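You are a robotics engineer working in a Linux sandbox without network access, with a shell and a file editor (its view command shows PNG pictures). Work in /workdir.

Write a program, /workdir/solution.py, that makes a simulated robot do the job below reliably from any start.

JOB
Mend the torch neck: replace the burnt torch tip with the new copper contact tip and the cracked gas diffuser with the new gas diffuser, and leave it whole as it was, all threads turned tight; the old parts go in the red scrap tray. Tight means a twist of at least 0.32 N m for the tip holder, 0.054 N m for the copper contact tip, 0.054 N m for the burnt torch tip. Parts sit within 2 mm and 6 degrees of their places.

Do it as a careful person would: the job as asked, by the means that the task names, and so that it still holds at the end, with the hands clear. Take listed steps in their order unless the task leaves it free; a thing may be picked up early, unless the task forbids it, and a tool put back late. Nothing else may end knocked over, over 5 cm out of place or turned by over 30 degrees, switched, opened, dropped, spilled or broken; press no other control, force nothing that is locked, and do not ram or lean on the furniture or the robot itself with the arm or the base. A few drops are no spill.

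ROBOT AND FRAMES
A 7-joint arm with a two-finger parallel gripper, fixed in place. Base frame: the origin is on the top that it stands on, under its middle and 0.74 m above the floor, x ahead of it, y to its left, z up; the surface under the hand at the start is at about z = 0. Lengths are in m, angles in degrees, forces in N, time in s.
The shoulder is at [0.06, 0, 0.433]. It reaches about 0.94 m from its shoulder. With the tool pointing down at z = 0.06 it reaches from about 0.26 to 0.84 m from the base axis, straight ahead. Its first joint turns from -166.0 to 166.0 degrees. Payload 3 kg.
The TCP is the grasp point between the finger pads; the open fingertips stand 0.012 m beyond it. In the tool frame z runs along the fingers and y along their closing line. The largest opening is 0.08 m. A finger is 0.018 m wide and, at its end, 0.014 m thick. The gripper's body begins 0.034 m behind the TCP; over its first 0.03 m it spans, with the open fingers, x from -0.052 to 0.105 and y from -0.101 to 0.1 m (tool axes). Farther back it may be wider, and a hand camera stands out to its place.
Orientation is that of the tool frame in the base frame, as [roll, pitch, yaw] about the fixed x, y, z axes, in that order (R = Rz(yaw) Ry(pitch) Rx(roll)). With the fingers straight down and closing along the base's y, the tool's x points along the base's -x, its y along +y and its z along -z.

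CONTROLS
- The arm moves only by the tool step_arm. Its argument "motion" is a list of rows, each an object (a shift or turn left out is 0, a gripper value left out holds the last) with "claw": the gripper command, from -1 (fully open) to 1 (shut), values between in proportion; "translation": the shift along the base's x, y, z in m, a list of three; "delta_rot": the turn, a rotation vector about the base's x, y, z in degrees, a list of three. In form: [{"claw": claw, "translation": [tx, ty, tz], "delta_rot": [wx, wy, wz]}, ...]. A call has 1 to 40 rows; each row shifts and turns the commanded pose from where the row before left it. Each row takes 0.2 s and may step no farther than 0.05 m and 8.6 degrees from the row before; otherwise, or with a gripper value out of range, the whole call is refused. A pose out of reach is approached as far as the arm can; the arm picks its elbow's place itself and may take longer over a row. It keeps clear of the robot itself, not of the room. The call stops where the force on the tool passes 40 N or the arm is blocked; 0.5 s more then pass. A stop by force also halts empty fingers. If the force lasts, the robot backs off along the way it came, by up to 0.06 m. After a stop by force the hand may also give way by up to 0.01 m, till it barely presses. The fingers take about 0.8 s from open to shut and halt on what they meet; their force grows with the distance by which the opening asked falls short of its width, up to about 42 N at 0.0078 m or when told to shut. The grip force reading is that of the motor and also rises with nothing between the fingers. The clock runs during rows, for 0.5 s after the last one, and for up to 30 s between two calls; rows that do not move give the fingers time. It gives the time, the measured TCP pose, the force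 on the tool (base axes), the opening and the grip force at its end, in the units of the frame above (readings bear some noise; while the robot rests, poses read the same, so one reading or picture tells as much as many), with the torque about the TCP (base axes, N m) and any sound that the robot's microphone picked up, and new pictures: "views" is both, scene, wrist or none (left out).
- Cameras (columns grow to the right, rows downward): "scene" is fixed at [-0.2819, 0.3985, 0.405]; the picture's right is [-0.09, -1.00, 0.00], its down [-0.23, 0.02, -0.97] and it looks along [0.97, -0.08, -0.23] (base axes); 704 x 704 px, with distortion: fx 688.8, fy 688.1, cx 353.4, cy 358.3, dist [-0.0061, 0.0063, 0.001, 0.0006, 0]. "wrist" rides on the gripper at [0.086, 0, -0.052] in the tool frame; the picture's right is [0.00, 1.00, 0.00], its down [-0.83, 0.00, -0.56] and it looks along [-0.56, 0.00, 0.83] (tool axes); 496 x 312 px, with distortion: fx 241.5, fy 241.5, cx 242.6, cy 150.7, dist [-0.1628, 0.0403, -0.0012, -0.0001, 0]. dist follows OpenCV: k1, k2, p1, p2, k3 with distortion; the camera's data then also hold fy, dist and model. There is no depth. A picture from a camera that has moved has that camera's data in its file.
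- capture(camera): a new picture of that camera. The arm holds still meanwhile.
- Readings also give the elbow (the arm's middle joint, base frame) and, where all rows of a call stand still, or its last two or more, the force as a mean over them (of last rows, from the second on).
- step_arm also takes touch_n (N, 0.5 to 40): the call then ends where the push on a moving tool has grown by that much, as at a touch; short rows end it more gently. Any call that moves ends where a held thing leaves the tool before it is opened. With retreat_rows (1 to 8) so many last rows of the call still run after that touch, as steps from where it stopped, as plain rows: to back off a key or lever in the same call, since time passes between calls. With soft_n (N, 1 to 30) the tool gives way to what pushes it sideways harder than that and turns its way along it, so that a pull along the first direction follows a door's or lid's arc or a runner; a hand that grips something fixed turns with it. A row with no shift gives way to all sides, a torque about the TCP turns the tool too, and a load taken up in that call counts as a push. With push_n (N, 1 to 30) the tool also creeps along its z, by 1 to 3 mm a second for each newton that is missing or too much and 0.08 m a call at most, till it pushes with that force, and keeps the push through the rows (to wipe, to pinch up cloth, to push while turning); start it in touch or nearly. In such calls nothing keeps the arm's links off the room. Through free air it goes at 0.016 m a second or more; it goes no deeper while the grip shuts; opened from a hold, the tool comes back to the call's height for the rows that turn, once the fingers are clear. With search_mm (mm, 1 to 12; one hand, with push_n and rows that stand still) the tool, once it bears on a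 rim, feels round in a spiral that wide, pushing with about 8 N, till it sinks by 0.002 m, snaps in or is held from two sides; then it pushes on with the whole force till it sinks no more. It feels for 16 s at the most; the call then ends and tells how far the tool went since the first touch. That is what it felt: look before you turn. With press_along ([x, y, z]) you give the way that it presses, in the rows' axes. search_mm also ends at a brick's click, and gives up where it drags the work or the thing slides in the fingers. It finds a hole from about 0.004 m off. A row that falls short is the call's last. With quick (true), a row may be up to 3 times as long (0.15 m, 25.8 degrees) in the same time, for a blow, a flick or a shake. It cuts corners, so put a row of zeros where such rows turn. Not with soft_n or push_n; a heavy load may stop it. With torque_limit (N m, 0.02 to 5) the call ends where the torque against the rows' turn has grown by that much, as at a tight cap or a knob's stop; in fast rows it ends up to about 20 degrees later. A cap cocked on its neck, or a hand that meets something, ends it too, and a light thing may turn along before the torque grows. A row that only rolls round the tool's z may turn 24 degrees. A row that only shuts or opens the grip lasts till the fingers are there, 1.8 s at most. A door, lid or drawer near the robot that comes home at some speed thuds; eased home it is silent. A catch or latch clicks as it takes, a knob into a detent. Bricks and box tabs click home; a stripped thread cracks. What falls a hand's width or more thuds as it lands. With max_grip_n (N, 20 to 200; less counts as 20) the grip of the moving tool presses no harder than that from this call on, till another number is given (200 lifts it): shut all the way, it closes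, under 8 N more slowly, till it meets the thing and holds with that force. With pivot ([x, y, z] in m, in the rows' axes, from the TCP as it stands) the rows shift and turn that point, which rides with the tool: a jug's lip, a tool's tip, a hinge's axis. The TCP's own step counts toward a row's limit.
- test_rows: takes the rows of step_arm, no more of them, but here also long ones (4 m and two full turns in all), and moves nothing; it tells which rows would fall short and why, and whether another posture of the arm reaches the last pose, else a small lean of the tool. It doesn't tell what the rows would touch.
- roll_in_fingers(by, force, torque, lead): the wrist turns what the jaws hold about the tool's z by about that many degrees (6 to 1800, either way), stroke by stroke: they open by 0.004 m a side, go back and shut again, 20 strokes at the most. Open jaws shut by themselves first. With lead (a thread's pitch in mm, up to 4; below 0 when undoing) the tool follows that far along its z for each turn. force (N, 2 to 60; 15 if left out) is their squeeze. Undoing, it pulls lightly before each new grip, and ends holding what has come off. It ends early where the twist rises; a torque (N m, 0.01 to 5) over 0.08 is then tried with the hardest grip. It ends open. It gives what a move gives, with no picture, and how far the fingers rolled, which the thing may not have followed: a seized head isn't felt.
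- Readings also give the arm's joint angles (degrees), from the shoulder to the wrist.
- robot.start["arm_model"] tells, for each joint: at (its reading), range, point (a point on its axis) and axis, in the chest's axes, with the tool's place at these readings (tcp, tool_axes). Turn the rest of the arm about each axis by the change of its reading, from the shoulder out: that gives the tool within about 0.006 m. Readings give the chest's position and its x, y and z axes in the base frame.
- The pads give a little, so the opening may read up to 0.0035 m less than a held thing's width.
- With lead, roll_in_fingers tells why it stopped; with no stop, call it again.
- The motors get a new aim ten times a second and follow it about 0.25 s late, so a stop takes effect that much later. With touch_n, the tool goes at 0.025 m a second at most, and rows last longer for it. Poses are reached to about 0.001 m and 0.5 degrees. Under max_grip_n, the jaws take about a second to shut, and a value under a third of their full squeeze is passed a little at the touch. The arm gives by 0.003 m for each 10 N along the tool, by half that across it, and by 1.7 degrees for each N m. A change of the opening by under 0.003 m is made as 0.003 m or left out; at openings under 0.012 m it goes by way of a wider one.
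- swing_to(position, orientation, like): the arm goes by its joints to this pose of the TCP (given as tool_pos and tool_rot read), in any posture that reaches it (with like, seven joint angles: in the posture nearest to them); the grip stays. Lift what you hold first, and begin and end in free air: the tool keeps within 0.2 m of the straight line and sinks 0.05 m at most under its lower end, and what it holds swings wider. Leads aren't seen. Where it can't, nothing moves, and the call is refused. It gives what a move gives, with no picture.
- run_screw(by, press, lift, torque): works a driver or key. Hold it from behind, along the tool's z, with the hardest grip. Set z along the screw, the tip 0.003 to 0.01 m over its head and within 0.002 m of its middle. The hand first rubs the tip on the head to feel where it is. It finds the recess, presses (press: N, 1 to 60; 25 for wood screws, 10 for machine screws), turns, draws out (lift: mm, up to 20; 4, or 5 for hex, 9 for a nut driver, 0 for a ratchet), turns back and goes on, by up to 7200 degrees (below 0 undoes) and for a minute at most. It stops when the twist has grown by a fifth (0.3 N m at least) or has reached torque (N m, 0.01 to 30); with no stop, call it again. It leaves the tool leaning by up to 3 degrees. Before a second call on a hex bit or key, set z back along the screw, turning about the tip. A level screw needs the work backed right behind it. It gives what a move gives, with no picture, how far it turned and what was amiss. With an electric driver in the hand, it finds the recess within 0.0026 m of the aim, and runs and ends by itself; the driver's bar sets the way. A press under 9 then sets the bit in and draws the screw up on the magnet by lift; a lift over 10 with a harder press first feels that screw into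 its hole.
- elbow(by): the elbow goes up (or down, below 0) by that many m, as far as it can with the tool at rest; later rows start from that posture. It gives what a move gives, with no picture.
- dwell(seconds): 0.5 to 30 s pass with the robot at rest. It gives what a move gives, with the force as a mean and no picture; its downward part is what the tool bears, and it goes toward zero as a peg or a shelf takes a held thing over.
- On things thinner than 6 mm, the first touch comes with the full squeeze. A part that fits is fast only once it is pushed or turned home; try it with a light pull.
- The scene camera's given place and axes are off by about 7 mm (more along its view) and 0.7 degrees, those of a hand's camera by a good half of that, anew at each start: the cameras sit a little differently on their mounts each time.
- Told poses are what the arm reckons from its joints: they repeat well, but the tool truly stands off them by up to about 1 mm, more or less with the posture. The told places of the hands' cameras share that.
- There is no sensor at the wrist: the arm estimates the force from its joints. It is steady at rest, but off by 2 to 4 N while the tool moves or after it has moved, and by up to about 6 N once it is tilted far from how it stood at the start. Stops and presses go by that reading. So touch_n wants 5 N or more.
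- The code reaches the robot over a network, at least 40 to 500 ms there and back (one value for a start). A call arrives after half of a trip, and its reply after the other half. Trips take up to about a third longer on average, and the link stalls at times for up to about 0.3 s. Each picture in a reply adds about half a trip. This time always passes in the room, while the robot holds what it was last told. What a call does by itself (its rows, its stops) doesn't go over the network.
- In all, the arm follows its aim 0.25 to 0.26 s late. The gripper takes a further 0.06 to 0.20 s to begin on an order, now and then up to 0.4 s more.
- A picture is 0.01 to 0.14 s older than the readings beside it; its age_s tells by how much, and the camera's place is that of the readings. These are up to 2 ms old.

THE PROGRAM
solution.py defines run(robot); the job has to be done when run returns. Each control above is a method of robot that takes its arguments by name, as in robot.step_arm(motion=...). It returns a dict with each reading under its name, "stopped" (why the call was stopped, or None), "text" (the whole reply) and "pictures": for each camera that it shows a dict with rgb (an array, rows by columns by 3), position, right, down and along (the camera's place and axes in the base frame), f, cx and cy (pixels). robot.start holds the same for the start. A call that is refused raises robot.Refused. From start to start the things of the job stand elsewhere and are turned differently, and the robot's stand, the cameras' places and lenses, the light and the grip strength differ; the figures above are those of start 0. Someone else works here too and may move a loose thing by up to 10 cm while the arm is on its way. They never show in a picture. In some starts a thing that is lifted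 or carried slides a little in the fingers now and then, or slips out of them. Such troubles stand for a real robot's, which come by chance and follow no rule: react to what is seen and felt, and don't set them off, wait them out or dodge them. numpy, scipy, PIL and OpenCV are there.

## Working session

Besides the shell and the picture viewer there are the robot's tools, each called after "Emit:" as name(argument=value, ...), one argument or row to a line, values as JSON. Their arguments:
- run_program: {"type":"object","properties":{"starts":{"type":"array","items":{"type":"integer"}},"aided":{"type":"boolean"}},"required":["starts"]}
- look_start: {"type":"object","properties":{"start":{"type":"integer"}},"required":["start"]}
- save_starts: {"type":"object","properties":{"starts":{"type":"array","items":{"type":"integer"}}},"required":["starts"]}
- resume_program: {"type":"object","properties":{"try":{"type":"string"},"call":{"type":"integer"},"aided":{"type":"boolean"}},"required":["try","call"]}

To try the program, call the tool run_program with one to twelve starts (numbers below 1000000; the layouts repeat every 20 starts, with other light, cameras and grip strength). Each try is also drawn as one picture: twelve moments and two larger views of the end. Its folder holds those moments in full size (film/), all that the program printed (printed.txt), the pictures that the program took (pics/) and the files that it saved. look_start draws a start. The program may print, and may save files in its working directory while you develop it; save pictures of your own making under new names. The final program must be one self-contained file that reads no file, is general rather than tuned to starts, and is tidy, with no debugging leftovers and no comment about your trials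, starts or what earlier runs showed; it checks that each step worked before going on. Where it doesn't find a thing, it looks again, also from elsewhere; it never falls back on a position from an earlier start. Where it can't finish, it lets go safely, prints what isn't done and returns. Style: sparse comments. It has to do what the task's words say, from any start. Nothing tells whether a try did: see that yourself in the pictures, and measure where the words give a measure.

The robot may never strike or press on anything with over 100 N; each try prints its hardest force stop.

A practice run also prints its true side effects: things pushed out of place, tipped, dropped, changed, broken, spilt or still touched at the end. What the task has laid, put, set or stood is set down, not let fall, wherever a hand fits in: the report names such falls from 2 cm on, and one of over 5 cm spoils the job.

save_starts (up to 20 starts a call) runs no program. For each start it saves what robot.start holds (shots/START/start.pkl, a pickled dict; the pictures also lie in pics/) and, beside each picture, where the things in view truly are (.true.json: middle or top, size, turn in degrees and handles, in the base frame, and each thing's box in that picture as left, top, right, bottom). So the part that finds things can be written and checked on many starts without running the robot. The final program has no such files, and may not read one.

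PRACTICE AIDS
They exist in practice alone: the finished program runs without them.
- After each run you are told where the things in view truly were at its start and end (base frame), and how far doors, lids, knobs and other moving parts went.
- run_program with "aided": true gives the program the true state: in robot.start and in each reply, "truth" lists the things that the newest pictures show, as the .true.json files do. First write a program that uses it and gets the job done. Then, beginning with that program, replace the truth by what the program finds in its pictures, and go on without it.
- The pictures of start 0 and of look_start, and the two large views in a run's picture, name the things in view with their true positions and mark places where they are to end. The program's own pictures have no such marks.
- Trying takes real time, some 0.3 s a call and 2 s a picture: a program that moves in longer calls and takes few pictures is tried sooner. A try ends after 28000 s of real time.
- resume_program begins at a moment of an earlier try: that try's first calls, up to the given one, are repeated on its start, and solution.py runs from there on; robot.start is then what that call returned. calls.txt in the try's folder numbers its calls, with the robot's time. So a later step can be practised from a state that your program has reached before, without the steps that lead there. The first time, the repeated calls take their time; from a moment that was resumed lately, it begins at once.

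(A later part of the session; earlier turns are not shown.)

```bash
cd /workdir && cat mk.sh && wc -l src/*.py && cat src/a_geom.py src/b_arm.py
```

```text
#!/bin/sh
cd /workdir; cat src/a_geom.py src/b_arm.py src/c_see.py src/d_hand.py src/e_find.py src/f_eyes.py src/g_job.py "$@" > solution.py; python -m py_compile solution.py; rm -rf __pycache__
  217 src/a_geom.py
  172 src/b_arm.py
  253 src/c_see.py
  160 src/d_hand.py
   60 src/dbg.py
   69 src/e_find.py
   44 src/exp1.py
   28 src/exp2.py
  346 src/f_eyes.py
  364 src/g_job.py
   15 src/inj.py
 1728 total
"""Mend the torch neck: swap the contact tip and the gas diffuser, then press the nozzle back on."""
import functools
import itertools

import cv2
import numpy as np
from scipy.optimize import least_squares
from scipy.spatial.transform import Rotation

UP = np.array([0.0, 0.0, 1.0])
FINGER_END = 0.012


class Failed(Exception):
    """A step could not be done."""


    """A step did not work and has to be begun anew."""


class Dropped(Again):
    """The held part left the fingers."""


# ---------------------------------------------------------------- geometry

def norm(v):
    return np.linalg.norm(v, axis=-1)


def unit(v):
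    return np.asarray(v, float) / norm(v)[..., None]


def turn(vector):
    return Rotation.from_rotvec(vector, degrees=True).as_matrix()


def turn_between(a, b):
    return Rotation.from_matrix(b @ np.swapaxes(a, -1, -2)).as_rotvec(degrees=True)


def heading(angle):
    a = np.radians(angle)
    return np.stack([np.cos(a), np.sin(a), 0 * a], -1)


def bearing(v):
    return np.degrees(np.arctan2(v[..., 1], v[..., 0]))


def wrap(angle):
    return (angle + 180) % 360 - 180


def at_height(p, z):
    return np.array([p[0], p[1], z])


def grid(*axes):
    return np.array(list(itertools.product(*axes)), float)


def axes_along(z):
    """A frame whose third axis is z."""
    x = unit(np.cross(UP if abs(z[2]) < 0.9 else [0, 1, 0], z))
    return np.column_stack([x, np.cross(z, x), z])


def tool_axes(yaw, pitch=0.0, roll=0.0):
    """Fingers down with the camera's side toward yaw; pitch raises the camera's side."""
    return turn(yaw * UP) @ turn([180, 0, 0]) @ turn([0, pitch, 0]) @ turn([roll, 0, 0])


def yaw_and_lean(axes):
    side = np.cross(-UP, axes[:, 2])
    lean = side / max(norm(side), 1e-9) * np.degrees(np.arctan2(norm(side), -axes[2, 2]))
    return np.array([bearing((turn(-lean) @ axes)[:, 0]), lean[0], lean[1]])


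def from_yaw_and_lean(values):
    values = np.atleast_2d(values)
    lean = np.column_stack([values[:, 1:], np.zeros(len(values))])
    return turn(lean) @ turn(values[:, :1] * UP) @ turn([180, 0, 0])


class Solid:
    """A box (three half sizes) or a cylinder along its third axis (radius, half length)."""

    def __init__(self, centre, half, axes=np.eye(3)):
        self.centre, self.half, self.axes = np.array(centre, float), np.array(half, float), axes
        if len(half) == 3:
            corners = grid(*[(-1, 1)] * 3) * self.half
        else:
            corners = np.vstack([1.04 * half[0] * heading(np.arange(0, 360, 30)) + end * half[1] * UP for end in (-1, 1)])
        self.corners = self.centre + corners @ axes.T
        self.low, self.high = self.corners.min(0), self.corners.max(0)

    def distance(self, points):
        local = np.abs((points - self.centre) @ self.axes)
        if len(self.half) == 2:
            local = np.stack([np.hypot(local[..., 0], local[..., 1]), local[..., 2]], -1)
        out = local - self.half
        return norm(np.maximum(out, 0)) + np.minimum(out.max(-1), 0)


def post(place, radius, bottom, top):
    return Solid(at_height(place, (bottom + top) / 2), (radius, (top - bottom) / 2))


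def clearance(balls, solids, far=0.03):
    """For each set of balls (x, y, z, radius), the least gap to the solids, capped at far."""
    gaps = np.full(balls.shape[:-1], far)
    lowest = balls[..., 2] - balls[..., 3] - far
    for solid in solids:
        near = lowest < solid.high[2]
        some = balls[near]
        reach = some[:, 3:] + far
        close = ((some[:, :2] > solid.low[:2] - reach) & (some[:, :2] < solid.high[:2] + reach)).all(1)
        near[near] = close
        gaps[near] = np.minimum(gaps[near], solid.distance(some[close, :3]) - some[close, 3])
    return gaps.min(-1)


def carried(balls, places, axes):
    """Balls given in the tool's frame, at each of the tool's poses."""
    centres = places[:, None] + balls[:, :3] @ np.swapaxes(axes, 1, 2)
    return np.concatenate([centres, np.broadcast_to(balls[:, 3:], centres.shape[:2] + (1,))], 2)


def finger_balls(opening):
    slices = [(0.012, 0, 0.014), (0.006, 0, 0.014), (0, 0, 0.014), (-0.008, 0, 0.016),
              (-0.016, 0.002, 0.021), (-0.025, 0.004, 0.027)]
    return np.array([(x, side * (opening / 2 + y), z, 0) for z, inner, outer in slices for side in (-1, 1)
                     for x in np.linspace(-0.009, 0.009, 4) for y in np.linspace(inner, outer, 3)])


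def fingers_at(places, axes, openings):
    shut = finger_balls(0.0001)
    balls = carried(shut, places, axes)
    balls[..., :3] += np.sign(shut[:, 1:2]) * (axes[:, :, 1] * np.reshape(openings, (-1, 1)) / 2)[:, None]
    return balls


def hand_balls():
    span = np.linspace(-0.091, 0.091, 19)
    body = [(side * x, y, z, 0.01) for side in (-1, 1) for y in span
            for x, z in ((0.003, -0.044), (0.011, -0.044), (0.014, -0.058), (0.018, -0.074), (0.022, -0.09))]
    box = grid((-0.034, -0.046), (-0.024, -0.012, 0, 0.012, 0.024), (-0.051, -0.065, -0.08, -0.095), (0.007,))
    camera = grid((-0.01, 0, 0.01), (-0.01, 0, 0.01), (-0.022, -0.013, -0.004), (0.008,))
    camera[:, :3] = camera[:, :3] @ turn([0, -34, 0]).T + [0.086, 0, -0.052]
    bracket = np.linspace([0.035, 0, -0.1, 0.012], [0.085, 0, -0.07, 0.012], 6)
    wrist = [(0, 0, -0.125, 0.05), (0, 0, -0.17, 0.058), (0, 0, -0.21, 0.062), (0, 0, -0.235, 0.055),
             (0, 0.065, -0.125, 0.032), (0, -0.065, -0.125, 0.032)]
    return np.vstack([body, box, camera, bracket, wrist])


HAND = hand_balls()
FOREARM = np.array([(0, -0.01, 0.056), (0, 0.045, 0.062), (0, 0.085, 0.052), (0.05, 0.085, 0.045), (0.1, 0.08, 0.045),
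                    (0.14, 0.07, 0.045), (0.18, 0.05, 0.056), (0.22, 0, 0.062), (0.29, 0, 0.062)])
BENCH = Solid((0, 0, -0.5), (3, 3, 0.5))
PEDESTAL = Solid((-0.065, 0, 0.05), (0.235, 0.23, 0.055))


class Kinematics:
    def __init__(self, start):
        model = start["arm_model"]
        chest, origin = np.array(start["chest axes"], float).T, np.array(start["chest position"], float)
        self.rest = np.array(model["at"], float)
        self.low, self.high = np.array(model["range"], float).T
        self.points = np.array(model["point"]) @ chest.T + origin
        self.axes = unit(np.array(model["axis"]) @ chest.T)
        self.tcp = chest @ model["tcp"] + origin
        self.tool = Rotation.from_matrix(chest @ np.array(model["tool_axes"]).T).as_matrix()
        self.skew = np.cross(np.eye(3), self.axes[:, None])

    def forward(self, joints):
        angles = np.radians(joints - self.rest)[..., None, None]
        turns = np.eye(3) + np.sin(angles) * self.skew + (1 - np.cos(angles)) * (self.skew @ self.skew)
        frame, shift = np.tile(np.eye(3), (len(joints), 1, 1)), np.zeros((len(joints), 3))
        points, axes = np.empty((2, len(joints), 7, 3))
        for i in range(7):
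            points[:, i], axes[:, i] = frame @ self.points[i] + shift, frame @ self.axes[i]
            frame = frame @ turns[:, i]
            shift = points[:, i] - frame @ self.points[i]
        return frame @ self.tcp + shift, frame @ self.tool, points, axes

    def solve(self, places, axes, joints, rounds):
        """Least-motion inverse kinematics; also tells the degrees left to the nearest joint limit."""
        for _ in range(rounds):
            tcp, tool, points, hinges = self.forward(joints)
            error = np.hstack([places - tcp, 0.3 * np.radians(turn_between(tool, axes))])
            rates = np.concatenate([np.cross(hinges, tcp[:, None] - points), 0.3 * hinges], 2)
            square = np.swapaxes(rates, 1, 2) @ rates + 1e-5 * np.eye(6)
            step = np.degrees(rates @ np.linalg.solve(square, error[..., None]))[..., 0]
            joints = joints + step * np.minimum(1, 15 / (np.abs(step).max(1, keepdims=True) + 1e-9))
        return joints, np.where(norm(error) < 0.002, self.room(joints), -np.inf)

    def room(self, joints):
        return np.minimum(np.minimum(joints - self.low, self.high - joints).min(-1), joints[..., 3] - 33)

    def posture(self, places, axes):
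        """The plain elbow-up posture for each pose."""
        way = bearing(places - self.points[0])
        seeds = np.tile([0.0, 30, 0, 125, 0, 25, 0], (len(places), 1))
        seeds[:, 0] = way
        middle = (self.low[6] + self.high[6]) / 2
        yaws = np.array([yaw_and_lean(a)[0] for a in axes])
        seeds[:, 6] = middle + wrap(way - yaws + 180 - middle)
        return self.solve(places, axes, seeds, 20)

    def link_balls(self, joints):
        _, _, points, axes = self.forward(joints)
        back, side, radius = FOREARM.T[..., None]
        centres = points[:, None, 4] - back * axes[:, None, 4] + side * axes[:, None, 5]
        return np.concatenate([centres, np.broadcast_to(radius, centres.shape[:2] + (1,))], 2)

# ---------------------------------------------------------------- motion

class Arm:
    def __init__(self, robot):
        self.robot = robot
        self.model = Kinematics(robot.start)
        self.solids = {"bench": [BENCH], "pedestal": [PEDESTAL]}
        self.claw = -1.0
        self.load = np.zeros((0, 4))
        self.read(robot.start, 1.0)

    def read(self, reply, trust):
        """Takes a reply in; trust is how far the commanded pose is taken to be the measured one."""
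        self.reply = reply
        self.place = np.array(reply["tool_pos"], float)
        self.axes = Rotation.from_euler("xyz", reply["tool_rot"], degrees=True).as_matrix()
        self.joints = np.array(reply["joint angles"], float)
        self.force = np.array(reply.get("mean force", reply["wrist_force"]), float)
        self.width = reply["width"]
        if trust == 1 or reply["stopped"]:
            self.aim, self.aim_axes = self.place, self.axes
        else:
            self.aim = self.aim + trust * (self.place - self.aim)
            self.aim_axes = turn(trust * turn_between(self.aim_axes, self.axes)) @ self.aim_axes
        if self.holding and (self.width < 0.003 or "left the tool" in (reply["stopped"] or "")):
            self.load = np.zeros((0, 4))
            raise Dropped
        return reply

    @property
    def holding(self):
        return len(self.load) > 0

    def obstacles(self, ignore=()):
        return [solid for name, group in self.solids.items() if name not in ignore for solid in group]

    def send(self, places, axes, trust=0.4, **options):
        """Passes through the poses, a row for each; returns why it stopped, if it did."""
        for first in range(0, len(places), 40):
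            rows = []
            for place, frame in zip(places[first:first + 40], axes[first:first + 40]):
                rows.append({"claw": self.claw, "translation": (place - self.aim).tolist(),
                             "delta_rot": turn_between(self.aim_axes, frame).tolist()})
                self.aim, self.aim_axes = place, frame
            if self.read(self.robot.step_arm(motion=rows, **options), trust)["stopped"]:
                return self.reply["stopped"]
        return None

    def stay(self, rows=3, **options):
        return self.send([self.aim] * rows, [self.aim_axes] * rows, trust=0, **options)

    def line(self, place, axes=None, step=0.01, **options):
        swing = np.zeros(3) if axes is None else turn_between(self.aim_axes, axes)
        count = int(max(1, np.ceil(norm(place - self.aim) / step - 1e-6), np.ceil(norm(swing) / 6)))
        share = np.arange(1, count + 1)[:, None] / count
        return self.send(self.aim + share * (place - self.aim), turn(share * swing) @ self.aim_axes, **options)

    def move(self, place, axes=None, step=0.01):
        for _ in range(3):
            if self.line(place, axes, step):
                break
            if norm(self.place - place) < 0.004:
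                return
            self.aim, self.aim_axes = self.place, self.axes
        raise Failed(f"the hand did not get where it was sent ({self.reply['stopped'] or 'it fell short'})")

    def settle(self, place, axes, within):
        for _ in range(4):
            if norm(self.place - place) < within and norm(turn_between(self.axes, axes)) < 0.7:
                break
            self.line(self.aim + 0.7 * (place - self.place),
                      turn(0.5 * turn_between(self.axes, axes)) @ self.aim_axes, trust=0)
        self.aim, self.aim_axes = self.place, self.axes

    def press(self, force, rows=8, **options):
        self.stay(rows, push_n=force, press_along=[0, 0, -1], **options)
        self.aim, self.aim_axes = self.place, self.axes
        return self.reply["text"]

    def open_to(self, opening):
        self.load = np.zeros((0, 4))
        self.claw = float(np.clip(1 - opening / 0.04, -1, 1))
        self.stay(2)

    def shut(self, force):
        self.claw = 1.0
        self.stay(4, max_grip_n=force)
        return self.width

    def gaps(self, places, axes, joints):
        balls = carried(np.vstack([HAND, finger_balls(self.width), self.load]), places, axes)
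        return clearance(np.concatenate([balls, self.model.link_balls(joints)], 1), self.obstacles())

    def ease(self, places, axes):
        """For each pose, the room left in the joints (degrees) and the gap round the arm and the hand's body."""
        joints, room = self.model.posture(places, axes)
        balls = np.concatenate([carried(HAND, places, axes), self.model.link_balls(joints)], 1)
        return room, clearance(balls, self.obstacles())

    def paths(self, place, axes):
        """Ways to a pose, the low and short ones first."""
        begin, end = yaw_and_lean(self.aim_axes), yaw_and_lean(axes)
        spin = wrap(end[0] - begin[0])
        stride = 0.016 if self.holding else 0.04
        top = max(self.aim[2], place[2])
        middle = (self.aim + place) / 2
        aside = np.cross(UP, heading(bearing(place - self.aim)))
        bends = [0 * UP, 0.1 * aside, -0.1 * aside]
        for level, bend, way in itertools.product(
                [None, top, top + 0.012] + [z for z in (0.09, 0.13, 0.17, 0.24, 0.32, 0.4) if z > top + 0.02],
                bends, (spin, spin - 360 * np.sign(spin))):
            end[0] = begin[0] + way
            if level is None:
                corners = [(self.aim, 0), (middle + bend, 0.5), (place, 1)]
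            else:
                corners = [(self.aim, 0), (at_height(self.aim, level), 0), (at_height(middle + bend, level), 0.5),
                           (at_height(place, level), 1), (place, 1)]
            states = []
            for (p, u), (q, v) in zip(corners, corners[1:]):
                count = int(np.ceil(max(norm(q - p) / stride, (v - u) * (abs(way) + norm((end - begin)[1:])) / 8)))
                states += list(np.linspace([*p, *(begin + u * (end - begin))],
                                           [*q, *(begin + v * (end - begin))], count + 1)[1:])
            yield np.array(states or [[*place, *end]])

    def route(self, place, axes, then=()):
        """A clear way to the pose, after which the places in then are within reach too; or None."""
        paths = sorted(self.paths(place, axes), key=len)
        rows = len(paths[-1])
        states = np.array([np.vstack([p, np.tile(p[-1], (rows - len(p), 1))]) for p in paths])
        joints, good = np.tile(self.joints, (len(paths), 1)), np.ones(len(paths), bool)
        least = min(2, self.model.room(self.joints) - 1)
        track = []
        for state in np.swapaxes(states, 0, 1):
            joints, room = self.model.solve(state[:, :3], from_yaw_and_lean(state[:, 3:]), joints, 3)
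            good &= room > least
            track.append(joints)
            if not good.any():
                return None
        for later_place in then:
            joints, room = self.model.solve(later_place, axes, joints, 8)
            good &= room > 2
        here = self.gaps(self.aim[None], self.aim_axes[None], self.joints[None])[0]
        for i in np.flatnonzero(good):
            places, frames = paths[i][:, :3], from_yaw_and_lean(paths[i][:, 3:])
            way = np.array(track)[:len(places), i]
            gaps = self.gaps(places, frames, way)
            needed = np.minimum(0.016, np.minimum(here + 0.15 * norm(places - self.aim),
                                                  gaps[-1] + 0.15 * norm(places - place)) - 0.001)
            if gaps[-1] < 0.002 or (gaps < needed).any():
                continue
            halves = (places[1:] + places[:-1]) / 2
            between = from_yaw_and_lean((paths[i][1:, 3:] + paths[i][:-1, 3:]) / 2) if len(halves) else None
            if between is None or (self.gaps(halves, between, (way[1:] + way[:-1]) / 2)
                                   >= np.minimum(needed[1:], needed[:-1])).all():
                return places, frames
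        return None

    def go(self, place, axes, then=()):
        """Travels to the pose by a clear way; False if there is none."""
        way = self.route(place, axes, then)
        if way is None:
            return False
        if self.send(*way):
            raise Failed(f"the arm was held up on its way ({self.reply['stopped']})")
        if norm(self.place - place) > 0.006:
            self.aim, self.aim_axes = self.place, self.axes
            return False
        if abs(self.joints[2]) > 25 and self.axes[2, 2] < -0.7 and self.ease(place[None], axes[None])[0][0] > 3:
            self.read(self.robot.elbow(by=0.1), 1)
        return True
```

```bash
cd /workdir && cat src/c_see.py src/d_hand.py
```

```text
# ---------------------------------------------------------------- pictures

def undistort(pixels, lens):
    fx, fy, cx, cy, *dist = lens
    return cv2.undistortPointsIter(np.array(pixels, float).reshape(-1, 1, 2), np.array([[fx, 0, cx], [0, fy, cy], [0, 0, 1]]),
                                   np.array(dist), None, None, (3, 30, 1e-6))[:, 0] * fx


@functools.lru_cache
def pixel_rays(shape, lens):
    pixels = np.dstack(np.mgrid[:shape[0], :shape[1]][::-1])
    return undistort(pixels, lens).reshape(pixels.shape).astype(np.float32)


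class View:
    """A picture with its camera; fix holds the mount's error as a turn and a shift."""

    def __init__(self, picture, fix=np.zeros(6), hand=None):
        self.scale = np.array([picture["f"], picture.get("fy", picture["f"])])
        self.middle = np.array([picture["cx"], picture["cy"]])
        self.dist = np.array(picture.get("dist", np.zeros(5)), float)
        self.lens = (*self.scale, *self.middle, *self.dist)
        self.told_axes = Rotation.from_matrix(
            np.column_stack([picture["right"], picture["down"], picture["along"]])).as_matrix()
        self.told_place = np.array(picture["position"], float)
        self.hand = hand
        self.correct(fix)

        rgb = cv2.GaussianBlur(np.asarray(picture["rgb"], np.float32), (0, 0), 0.6) + 6
        ratios = np.log(rgb / rgb[..., 1:2])
        bench = (np.abs(ratios[..., 0] + 0.15) < 0.12) & (np.abs(ratios[..., 2] + 0.07) < 0.15) & (rgb[..., 1] > 55)
        tone = np.median(rgb[bench], 0) if bench.mean() > 0.03 else np.array([120, 132, 121])
        rgb = rgb / tone.astype(np.float32)
        self.shape = rgb.shape[:2]
        self.warm, self.blue = np.log(rgb[..., 0] / rgb[..., 1]), np.log(rgb[..., 2] / rgb[..., 1])
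        self.light, self.red = rgb.mean(2), np.ascontiguousarray(rgb[..., 0])
        self.tan = cv2.GaussianBlur(self.warm - 0.5 * self.blue, (0, 0), 1.1)
        self.copper = 0.9 * rgb[..., 0] - 1.3 * rgb[..., 1] + 0.4 * rgb[..., 2]

    def correct(self, fix):
        self.axes = self.told_axes @ turn(fix[:3])
        self.place = self.told_place + self.told_axes @ fix[3:]

    def flat(self, points):
        """Where points would show without distortion, in pixels from the middle."""
        local = (points - self.place) @ self.axes
        return local[..., :2] / np.maximum(local[..., 2:], 0.005) * self.scale[0]

    def pixels(self, points):
        x, y = np.moveaxis(self.flat(points) / self.scale[0], -1, 0)
        k1, k2, p1, p2, k3 = self.dist
        r = np.minimum(x * x + y * y, 3)
        gain = 1 + r * (k1 + r * (k2 + r * k3))
        return np.stack([x * gain + 2 * p1 * x * y + p2 * (r + 2 * x * x),
                         y * gain + 2 * p2 * x * y + p1 * (r + 2 * y * y)], -1) * self.scale + self.middle

    def straight(self, pixels):
        return undistort(pixels, self.lens)

    def on_plane(self, flat, point, normal=UP):
        rays = np.column_stack([flat / self.scale[0], np.ones(len(flat))]) @ self.axes.T
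        return self.place + rays * ((point - self.place) @ normal / (rays @ normal))[:, None]

    def pixel_size(self, point):
        return norm(point - self.place) / self.scale[0]

    def sample(self, image, points, outside=np.nan):
        where = np.clip(self.pixels(points), -9, 9999).astype(np.float32)
        return cv2.remap(image.astype(np.float32), where.reshape(-1, where.shape[-2], 2), None, cv2.INTER_LINEAR,
                         borderMode=cv2.BORDER_CONSTANT, borderValue=outside).reshape(where.shape[:-1])

    def cover(self, groups, grow=0):
        """The pixels that the convex hulls of these groups of points take up."""
        mask = np.zeros((1000, 1000), np.uint8)
        for points in groups:
            depth = (points - self.place) @ self.axes[:, 2] - 0.01
            front, back = points[depth > 0], points[depth <= 0]
            share = depth[depth > 0, None] / (depth[depth > 0, None] - depth[depth <= 0])
            cuts = front[:, None] + share[..., None] * (back - front[:, None])
            if len(front):
                flat = self.flat(np.vstack([front, cuts.reshape(-1, 3)])) + 500
                cv2.fillConvexPoly(mask, cv2.convexHull(np.round(flat).astype(np.int32)), 1)
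        return widen(cv2.remap(mask, pixel_rays(self.shape, self.lens) + 500, None, cv2.INTER_NEAREST), grow)

    def fingers(self, grow=5):
        if self.hand is None:
            return np.zeros(self.shape, bool)
        place, axes, opening = self.hand
        points = finger_balls(opening)[:, :3]
        halves = [points[(side * points[:, 1] >= 0) & zone] for side in (-1, 1)
                  for zone in (points[:, 2] > -0.01, points[:, 2] < -0.005)]
        halves += [np.vstack([h, h[h[:, 2] < -0.02] - [0, 0, 0.02]]) for h in halves[1::2]]
        return self.cover([place + h @ axes.T for h in halves], grow)

    def colour(self, name):
        warm, blue, light = self.warm, self.blue, self.light
        if name == "yellow":
            return (blue < -1.2) & (warm > 0.1) & (warm < 0.6)
        if name == "red":
            return (warm > 0.9) & (blue > -0.25)
        if name == "blue":
            return (warm < -0.15) & (blue > 0.35)
        if name == "copper":
            return ((warm > 0.38) | (self.copper > 0.3)) & (blue < -0.3 * warm) & (blue > -1.1)
        if name == "paper":
            return (warm > 0.05) & (warm < 0.26) & (blue > -0.22) & (light > 0.4)
        if name == "brown":
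            return (self.tan > 0.19) & (light < 0.8)
        return (np.abs(warm) < 0.06) & (np.abs(blue) < 0.1) & (light > 0.45)


def widen(mask, by):
    return cv2.dilate(mask.astype(np.uint8), cv2.getStructuringElement(cv2.MORPH_ELLIPSE, (2 * by + 1,) * 2)) > 0


def blobs(mask, least, join=1):
    """The connected patches of a mask, largest first."""
    joined = ~widen(~widen(mask, join), join)
    count, labels, stats, _ = cv2.connectedComponentsWithStats(joined.astype(np.uint8))
    order = sorted(range(1, count), key=lambda i: -stats[i, cv2.CC_STAT_AREA])
    return [labels == i for i in order[:40] if stats[i, cv2.CC_STAT_AREA] >= least]


def outline(view, mask, contrast, hidden):
    """The rim of a mask's largest patch, placed finer than a pixel where contrast falls by half."""
    rims, _ = cv2.findContours(mask.astype(np.uint8), cv2.RETR_EXTERNAL, cv2.CHAIN_APPROX_NONE)
    rim = max(rims, key=cv2.contourArea, default=np.zeros((0, 1, 2), int))[:, 0]
    if len(rim) < 24:
        return None
    along = np.roll(rim, 2, 0) - np.roll(rim, -2, 0)
    outward = np.column_stack([along[:, 1], -along[:, 0]]) / np.maximum(norm(along), 1)[:, None]
    steps, step = np.linspace(-1.5, 3, 26, retstep=True)
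    where = (rim[:, None] + outward[:, None] * steps[:, None]).astype(np.float32)
    profiles = cv2.remap(contrast.astype(np.float32), where, None, cv2.INTER_LINEAR)
    share = (profiles - profiles[:, -1:]) / (profiles[:, :1] - profiles[:, -1:] + 1e-6)
    edge = rim + outward * (steps[0] + step * (np.clip(2 * share - 0.5, 0, 1).sum(1) - 0.5))[:, None]
    shown = ~cv2.remap(hidden.astype(np.uint8), where, None, cv2.INTER_NEAREST, borderValue=1).any(1)
    edge = edge[shown & (profiles[:, 0] > profiles[:, -1])]
    return view.straight(edge[::max(1, len(edge) // 120)]) if len(edge) >= 20 else None


def outside_by(points, shape):
    """How far picture points lie outside the convex hull of shape."""
    hull = shape[cv2.convexHull(shape.astype(np.float32), returnPoints=False)[:, 0]]
    edges = np.roll(hull, -1, 0) - hull
    normals = np.column_stack([edges[:, 1], -edges[:, 0]]) / (norm(edges)[:, None] + 1e-9)
    return (points @ normals.T - (hull * normals).sum(1)).max(1)


def fit_outline(pieces_of, guess, spread, seen):
    """Moves a body of convex pieces till it shows the rims seen; gives its values and the misfit in pixels."""
    guess, spread = np.array(guess, float), np.array(spread, float)

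    def misses(x):
        pieces = pieces_of(guess + x[:-1] * spread)
        return np.concatenate([np.min([outside_by(rim, view.flat(p)) for p in pieces], 0) - 0.5 * x[-1]
                               for view, rim in seen])

    x = np.zeros(len(guess) + 1)
    for loss in ("soft_l1", "cauchy"):
        x = least_squares(lambda x: np.concatenate([2 * misses(x), 0.5 * x]), x, loss=loss, max_nfev=20).x
    return guess + x[:-1] * spread, float(np.sqrt(np.mean(np.minimum(misses(x) ** 2, 1.5 ** 2))))


def rectangle(half_x, half_y, z=0.0, count=6):
    corners = np.array([(-1, -1), (1, -1), (1, 1), (-1, 1)]) * [half_x, half_y]
    rim = np.linspace(corners, np.roll(corners, -1, 0), 2 * count + 1)[1::2].reshape(-1, 2)
    return np.column_stack([rim, np.full(len(rim), z)])


def match(maps, inside, outside, poses, steps, rounds=4):
    """The pose (x, y, yaw) that lays the inside points on high and the outside points on low parts of the maps."""
    points = np.vstack([inside, outside])
    weights = np.concatenate([np.full(len(inside), 1 / len(inside)), np.full(len(outside), -1 / len(outside))])

    def scores(some):
        placed = points @ np.swapaxes(turn(some[:, 2:] * UP), 1, 2) + (some * [1, 1, 0])[:, None]
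        return sum(view.sample(image, placed, 0) for view, image in maps) @ weights / len(maps)

    for level in range(rounds + 1):
        if level:
            poses = np.unique((poses[:, None] + grid(*[(-1, 0, 1)] * 3) * steps / 2 ** level).reshape(-1, 3), axis=0)
        found = np.concatenate([scores(poses[i:i + 4000]) for i in range(0, len(poses), 4000)])
        poses = poses[np.argsort(-found)[:12]]
    return poses[0], found.max()


def find_ring(view, guess, inner, outer, within, normal=UP):
    """The middle of the brightest ring with a dark bore on the plane through guess, and its contrast."""
    step = max(inner / 8, within / 250)
    frame = axes_along(normal)[:, :2]
    half, size = int((within + outer) / step) + 2, int(outer / step) + 1
    offsets = np.moveaxis(np.mgrid[-half:half + 1, -half:half + 1], 0, -1) * step
    patch = view.sample(view.red, guess + offsets @ frame.T, 0)
    radii = norm(offsets[half - size:half + size + 1, half - size:half + size + 1])
    angles = bearing(offsets[half - size:half + size + 1, half - size:half + size + 1]) % 360 // 60
    ring = (radii > inner + 0.2 * (outer - inner)) & (radii < outer - 0.2 * (outer - inner))
    mean = lambda zone: cv2.filter2D(patch, -1, zone.astype(np.float32) / zone.sum())
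    rim, bore = np.min([mean(ring & (angles == k)) for k in range(6)], 0), mean(radii < 0.8 * inner)
    score = np.where(norm(offsets) < within, (rim - bore) / (rim + bore + 0.2), -1)
    best = np.unravel_index(score.argmax(), score.shape)
    return guess + frame @ offsets[best], score[best]


def trace_bore(view, centre, radius, normal=UP):
    """Picture points on the edge of a dark bore, or None where no round edge shows."""
    frame = axes_along(normal)[:, :2]
    ways = heading(np.arange(0, 360, 7.5))[:, :2]
    radii = np.linspace(0.6, 1.35, 46) * radius
    for _ in range(3):
        profiles = view.sample(view.red, centre + (ways @ frame.T)[:, None] * radii[:, None], 0)
        slope = np.gradient(cv2.GaussianBlur(profiles, (9, 1), 1.5), axis=1)
        weights = np.maximum(slope - 0.5 * slope.max(1, keepdims=True), 0) + 1e-9
        edge = ways * (weights @ radii / weights.sum(1))[:, None]
        circle = least_squares(lambda x: (norm(edge - x[:2] * radius) / radius - x[2]) / 0.02, [0, 0, 1], loss="cauchy")
        kept = np.abs(circle.fun) * 0.02 * radius < max(0.05 * radius, 0.5 * view.pixel_size(centre))
        points = centre + edge[kept] @ frame.T
        centre = centre + frame @ circle.x[:2] * radius
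    if kept.mean() < 0.7 or abs(circle.x[2] - 1) > 0.2:
        return None
    return view.flat(points)


def fit_bore(seen, guess, radius, normal=UP, rise=0.0):
    """A bore's middle and the misfit of its traced edges; rise is how unsure its place along the normal is."""
    frame = axes_along(normal)

    def misses(x):
        centre = guess + frame @ [x[0] / 1000, x[1] / 1000, x[2] * rise]
        return np.concatenate([(norm(view.on_plane(edge, centre, normal) - centre) - radius - x[3] / 1000)
                               / view.pixel_size(centre) for view, edge in seen] + [[0.3 * x[2], 0.3 * x[3]]])

    x = least_squares(misses, np.zeros(4), loss="soft_l1", f_scale=0.4).x
    return guess + frame @ [x[0] / 1000, x[1] / 1000, x[2] * rise], np.abs(misses(x)[:-2]).mean()


def fit_mount(seen, centre, radius):
    """The hand camera's error on its mount, and the place of a level bore that it saw from many sides."""
    spread = np.array([0.4, 0.4, 0.4, 0.004, 0.004, 0.004])

    def misses(x):
        middle = centre + [x[6] / 1000, x[7] / 1000, 0]
        out = []
        for view, edge in seen:
            view.correct(x[:6] * spread)
            out.append((norm(view.on_plane(edge, middle) - middle) - radius - x[8] / 1000) / view.pixel_size(middle))
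        return np.concatenate(out + [x[:6]])

    best = least_squares(misses, np.zeros(9), loss="soft_l1")
    misfit = np.abs(misses(best.x)[:-6]).mean()
    return best.x[:6] * spread, centre + [best.x[6] / 1000, best.x[7] / 1000, 0], misfit



# ---------------------------------------------------------------- parts and grasps

PLATE_TOP = 0.008
TIP_SHAPE = [[(-0.019, 0.0024), (-0.0175, 0.0035), (-0.011, 0.0035)],
             [(-0.0115, 0.0046), (-0.01, 0.0057), (0.0096, 0.0057), (0.0175, 0.003), (0.019, 0.0023)]]
DIFFUSER_SHAPE = [[(-0.0095, 0.0105), (0.0095, 0.0105)]]
NOZZLE_SHAPE = [[(-0.039, 0.0135), (0.015, 0.0135), (0.039, 0.0103)]]


class Part:
    """A round part. Its shape is convex pieces of (height, radius), as it stands on the torch; seat is the
    height of its middle there, and hold how far above the middle it is gripped."""

    def __init__(self, name, colour, shape, seat, hold, bore=None):
        self.name, self.colour, self.shape, self.seat, self.hold, self.bore = name, colour, shape, seat, hold, bore
        self.half, self.radius = np.vstack(shape).max(0)
        self.centre, self.axis = None, UP
        self.symmetric = shape is DIFFUSER_SHAPE
        self.end_known = True

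    @property
    def upright(self):
        return abs(self.axis[2]) > 0.9

    def solid(self):
        return Solid(self.centre, (self.radius, self.half), axes_along(self.axis))

    def pieces(self, centre, axis):
        ring = heading(np.arange(0, 360, 15))
        return [centre + np.vstack([radius * ring + height * UP for height, radius in piece]) @ axes_along(axis).T
                for piece in self.shape]

    def fit(self, seen, centre, axis, firm=False):
        """The centre and axis near these that match the rims seen, and the misfit; firm keeps height and slope."""
        across = axes_along(axis)[:, :2]
        spread = (0.005, 0.005, 0.0003, 0.1, 0.02) if firm else (0.01, 0.01, 0.01, 0.5, 0.3)
        x, misfit = fit_outline(lambda x: self.pieces(x[:3], unit(axis + across @ x[3:])), [*centre, 0, 0], spread, seen)
        return x[:3], unit(axis + across @ x[3:]), misfit

    def skin(self):
        """Points all over the part."""
        rings = [np.linspace(a, b, 1 + int(np.ceil((b[0] - a[0]) / 0.005)))
                 for piece in self.shape for a, b in zip(piece, piece[1:])]
        points = [radius * heading(np.arange(0, 360, 45)) + height * UP for height, radius in np.vstack(rings)]
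        return self.centre + np.vstack(points) @ axes_along(self.axis).T

    def grasp_poses(self):
        """Tool poses that close on the part, and how much each is to be avoided."""
        if self.upright:
            yaw, pitch, rise = grid(range(0, 360, 15), (0, -10, 10, -20, 20, 30), (0, 0.002, 0.004, 0.006)).T
            axes = np.array([tool_axes(*angles) for angles in zip(yaw, pitch)])
            return self.centre + np.outer(self.hold + rise, UP), axes, np.abs(pitch) / 10 + 400 * rise
        pitches, depths = (0, -10, 10, -20, 20, -30, 30, 40), (0.002, 0.005, 0.008, 0.0095)
        shifts = np.unique(max(self.half - 0.008, 0) * np.array([0, 0.3, -0.3, 0.65, -0.65, 1, -1]))
        askew, pitch, roll, shift, depth = np.vstack([
            grid((0, 180), pitches, (0, -4, 4, -8, 8), shifts, depths),
            grid([a for a in range(0, 360, 10) if a % 180], pitches, [0], shifts[abs(shifts) < 0.008][::2], depths[2:])]).T
        axes = np.array([tool_axes(*angles) for angles in zip(bearing(self.axis) + askew, pitch, roll)])
        spots = np.column_stack([-pitch / 7000, 0 * pitch, depth])
        cost = np.abs(pitch) / 20 + np.abs(roll) / 3 + (shift / 0.006) ** 2 + (depth / 0.007) ** 4
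        cost += np.interp(np.abs(wrap(2 * askew)) / 2, (0, 10, 60, 90), (0, 1, 5, 2)) + 2 * (askew == 180)
        return self.centre + np.outer(shift, self.axis) - (axes @ spots[..., None])[..., 0], axes, cost


class Grasp:
    """A tool pose at a part, and so how the part lies in the hand."""

    def __init__(self, part, place, axes, opening):
        self.part, self.place, self.axes, self.opening = part, place, axes, opening
        self.offset, self.along = (part.centre - place) @ axes, part.axis @ axes
        self.square = abs(self.along[1]) < 0.1
        self.rise = max(0.025, part.skin()[:, 2].max() + 0.026 - place[2]) * UP

    def balls(self):
        part = self.part
        points = self.offset + (part.skin() - part.centre) @ axes_along(part.axis) @ axes_along(self.along).T
        return np.column_stack([points, np.zeros(len(points))])

    def poses(self, centre, axis, spins):
        """The tool poses that bring the part to centre and along axis, then spun about the vertical."""
        was = self.axes @ self.along
        side = np.cross(was, axis)
        side = unit(side) if norm(side) > 1e-6 else self.axes[:, 1]
        swing = turn(side * np.degrees(np.arccos(np.clip(was @ axis, -1, 1))))
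        axes = turn(np.outer(spins, UP)) @ swing @ self.axes
        return centre - axes @ self.offset, axes


def grasps(arm, part, within=()):
    """The clear grasps of a part, the best first; within names the things that it encloses."""
    places, axes, cost = part.grasp_poses()
    skin = part.skin()
    local = (skin - places[:, None]) @ axes
    widths = 2 * np.maximum(np.where(np.abs(local[..., 0]) < 0.014, np.abs(local[..., 1]), 0).max(1), part.radius)
    others = arm.obstacles(ignore=(part.name, "bench", *within))
    shut = clearance(fingers_at(places, axes, 2 * part.radius), others, 0.004)
    openings, squeeze = np.zeros(len(places)), np.full(len(places), np.inf)
    for margin in (0.007, 0.004, 0.0025):
        fingers = fingers_at(places, axes, widths + 2 * margin)
        some = np.flatnonzero((fingers[..., 2].min(1) > min(0, skin[:, 2].min()) + 0.0008) & (shut > 0.0008)
                              & (widths + 2 * margin < 0.08) & (squeeze > 0.008 / margin))
        gaps = np.min([shut[some]] + [clearance(fingers[some] + [0, 0, rise, 0], others, 0.004) for rise in (0, 0.012)], 0)
        price = np.where(gaps > 0.0008, 0.008 / margin + 500 * (0.004 - gaps), np.inf)
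        better = some[price < squeeze[some]]
        openings[better], squeeze[better] = widths[better] + 2 * margin, price[price < squeeze[some]]
    some = np.flatnonzero(squeeze < np.inf)
    if not len(some):
        return []
    room, gaps = arm.ease(places[some], axes[some])
    cost = (cost[some] + squeeze[some] + 12 / np.maximum(room, 1) + 0.015 / np.maximum(gaps, 0.001)
            + np.abs(wrap(bearing(axes[some, :, 0]) - bearing(arm.axes[:, 0]))) / 200)
    clear = (room > 3) & (gaps > 0.003)
    return [Grasp(part, places[i], axes[i], openings[i]) for i in some[clear][np.argsort(cost[clear])]]


def nudges(arm, part, length=0.04):
    """Strokes of the shut fingers (from, to, axes) that push a part toward open bench, the best first."""
    others = arm.obstacles(ignore=(part.name, "bench"))
    skin = part.skin()
    floor = PLATE_TOP if skin[:, 2].min() > 0.005 else 0.0
    ways = [way for way in heading(bearing(part.axis) + np.arange(0, 360, 22.5)) if all(
        clearance(np.column_stack([skin + share * length * way + 0.003 * UP, 0 * skin[:, 0]]), others) > -0.001
        for share in (0.3, 0.6, 1))]
    trial = np.array([tool_axes(yaw, pitch) for yaw, pitch in grid(range(0, 360, 30), (0, 25))])
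    finger_ends = grid(np.linspace(-0.009, 0.009, 7), np.linspace(-0.014, 0.014, 9), (0, 0.004, 0.008, 0.012))

    def openness(way):
        room, gaps = arm.ease(np.tile(at_height(part.centre + length * way, 0.02), (len(trial), 1)), trial)
        return np.clip(np.minimum(room / 500, gaps), -0.06, 0.02).mean()

    def strokes(way, values):
        axes, side = from_yaw_and_lean(values[:, :3]), np.cross(UP, way)
        ends = finger_ends @ np.swapaxes(axes, 1, 2)
        heights = floor + 0.0015 - ends[..., 2].min(1)
        above = ends[..., 2] + heights[:, None] - part.centre[2]
        lowest = np.take_along_axis(ends @ side, above.argmin(1)[:, None], 1)[:, 0]
        rear = skin[skin @ way < (skin @ way).min() + 0.012].mean(0)
        miss = np.hypot(ends @ side + (values[:, 3] - lowest)[:, None], above).min(1)
        front = np.where(above < part.radius + 0.002, ends @ way, -0.02).max(1)
        begins = (np.outer((skin @ way).min() - 0.003 - front, way) + np.outer(heights, UP)
                  + np.outer(rear @ side + values[:, 3] - lowest, side))
        margins = [0.012 - 4 * miss]
        for shift in (0.015 * UP, 0 * UP, 0.5 * length * way, length * way):
            room, gaps = arm.ease(begins + shift, axes)
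            fingers = clearance(fingers_at(begins + shift, axes, 0), others)
            margins += [np.maximum(room, -99) / 1000, gaps, 3 * fingers + 0.001]
        return begins, axes, np.min(margins, 0)

    random = np.random.default_rng(0)
    for way in sorted(ways, key=openness, reverse=True)[:8]:
        values = random.uniform((0, -45, -45, -0.012), (360, 45, 45, 0.012), (500, 4))
        for shrink in (1, 0.6, 0.35, 0.2):
            values = values[np.argsort(-strokes(way, values)[2])[:15]]
            values = np.vstack([values, np.repeat(values, 10, 0) + shrink * random.normal(0, (15, 7, 7, 0.003), (150, 4))])
        begins, axes, margins = strokes(way, values)
        for i in np.argsort(-margins)[[0, 4, 12]]:
            if margins[i] > 0.003:
                yield begins[i], begins[i] + length * way, axes[i]
```

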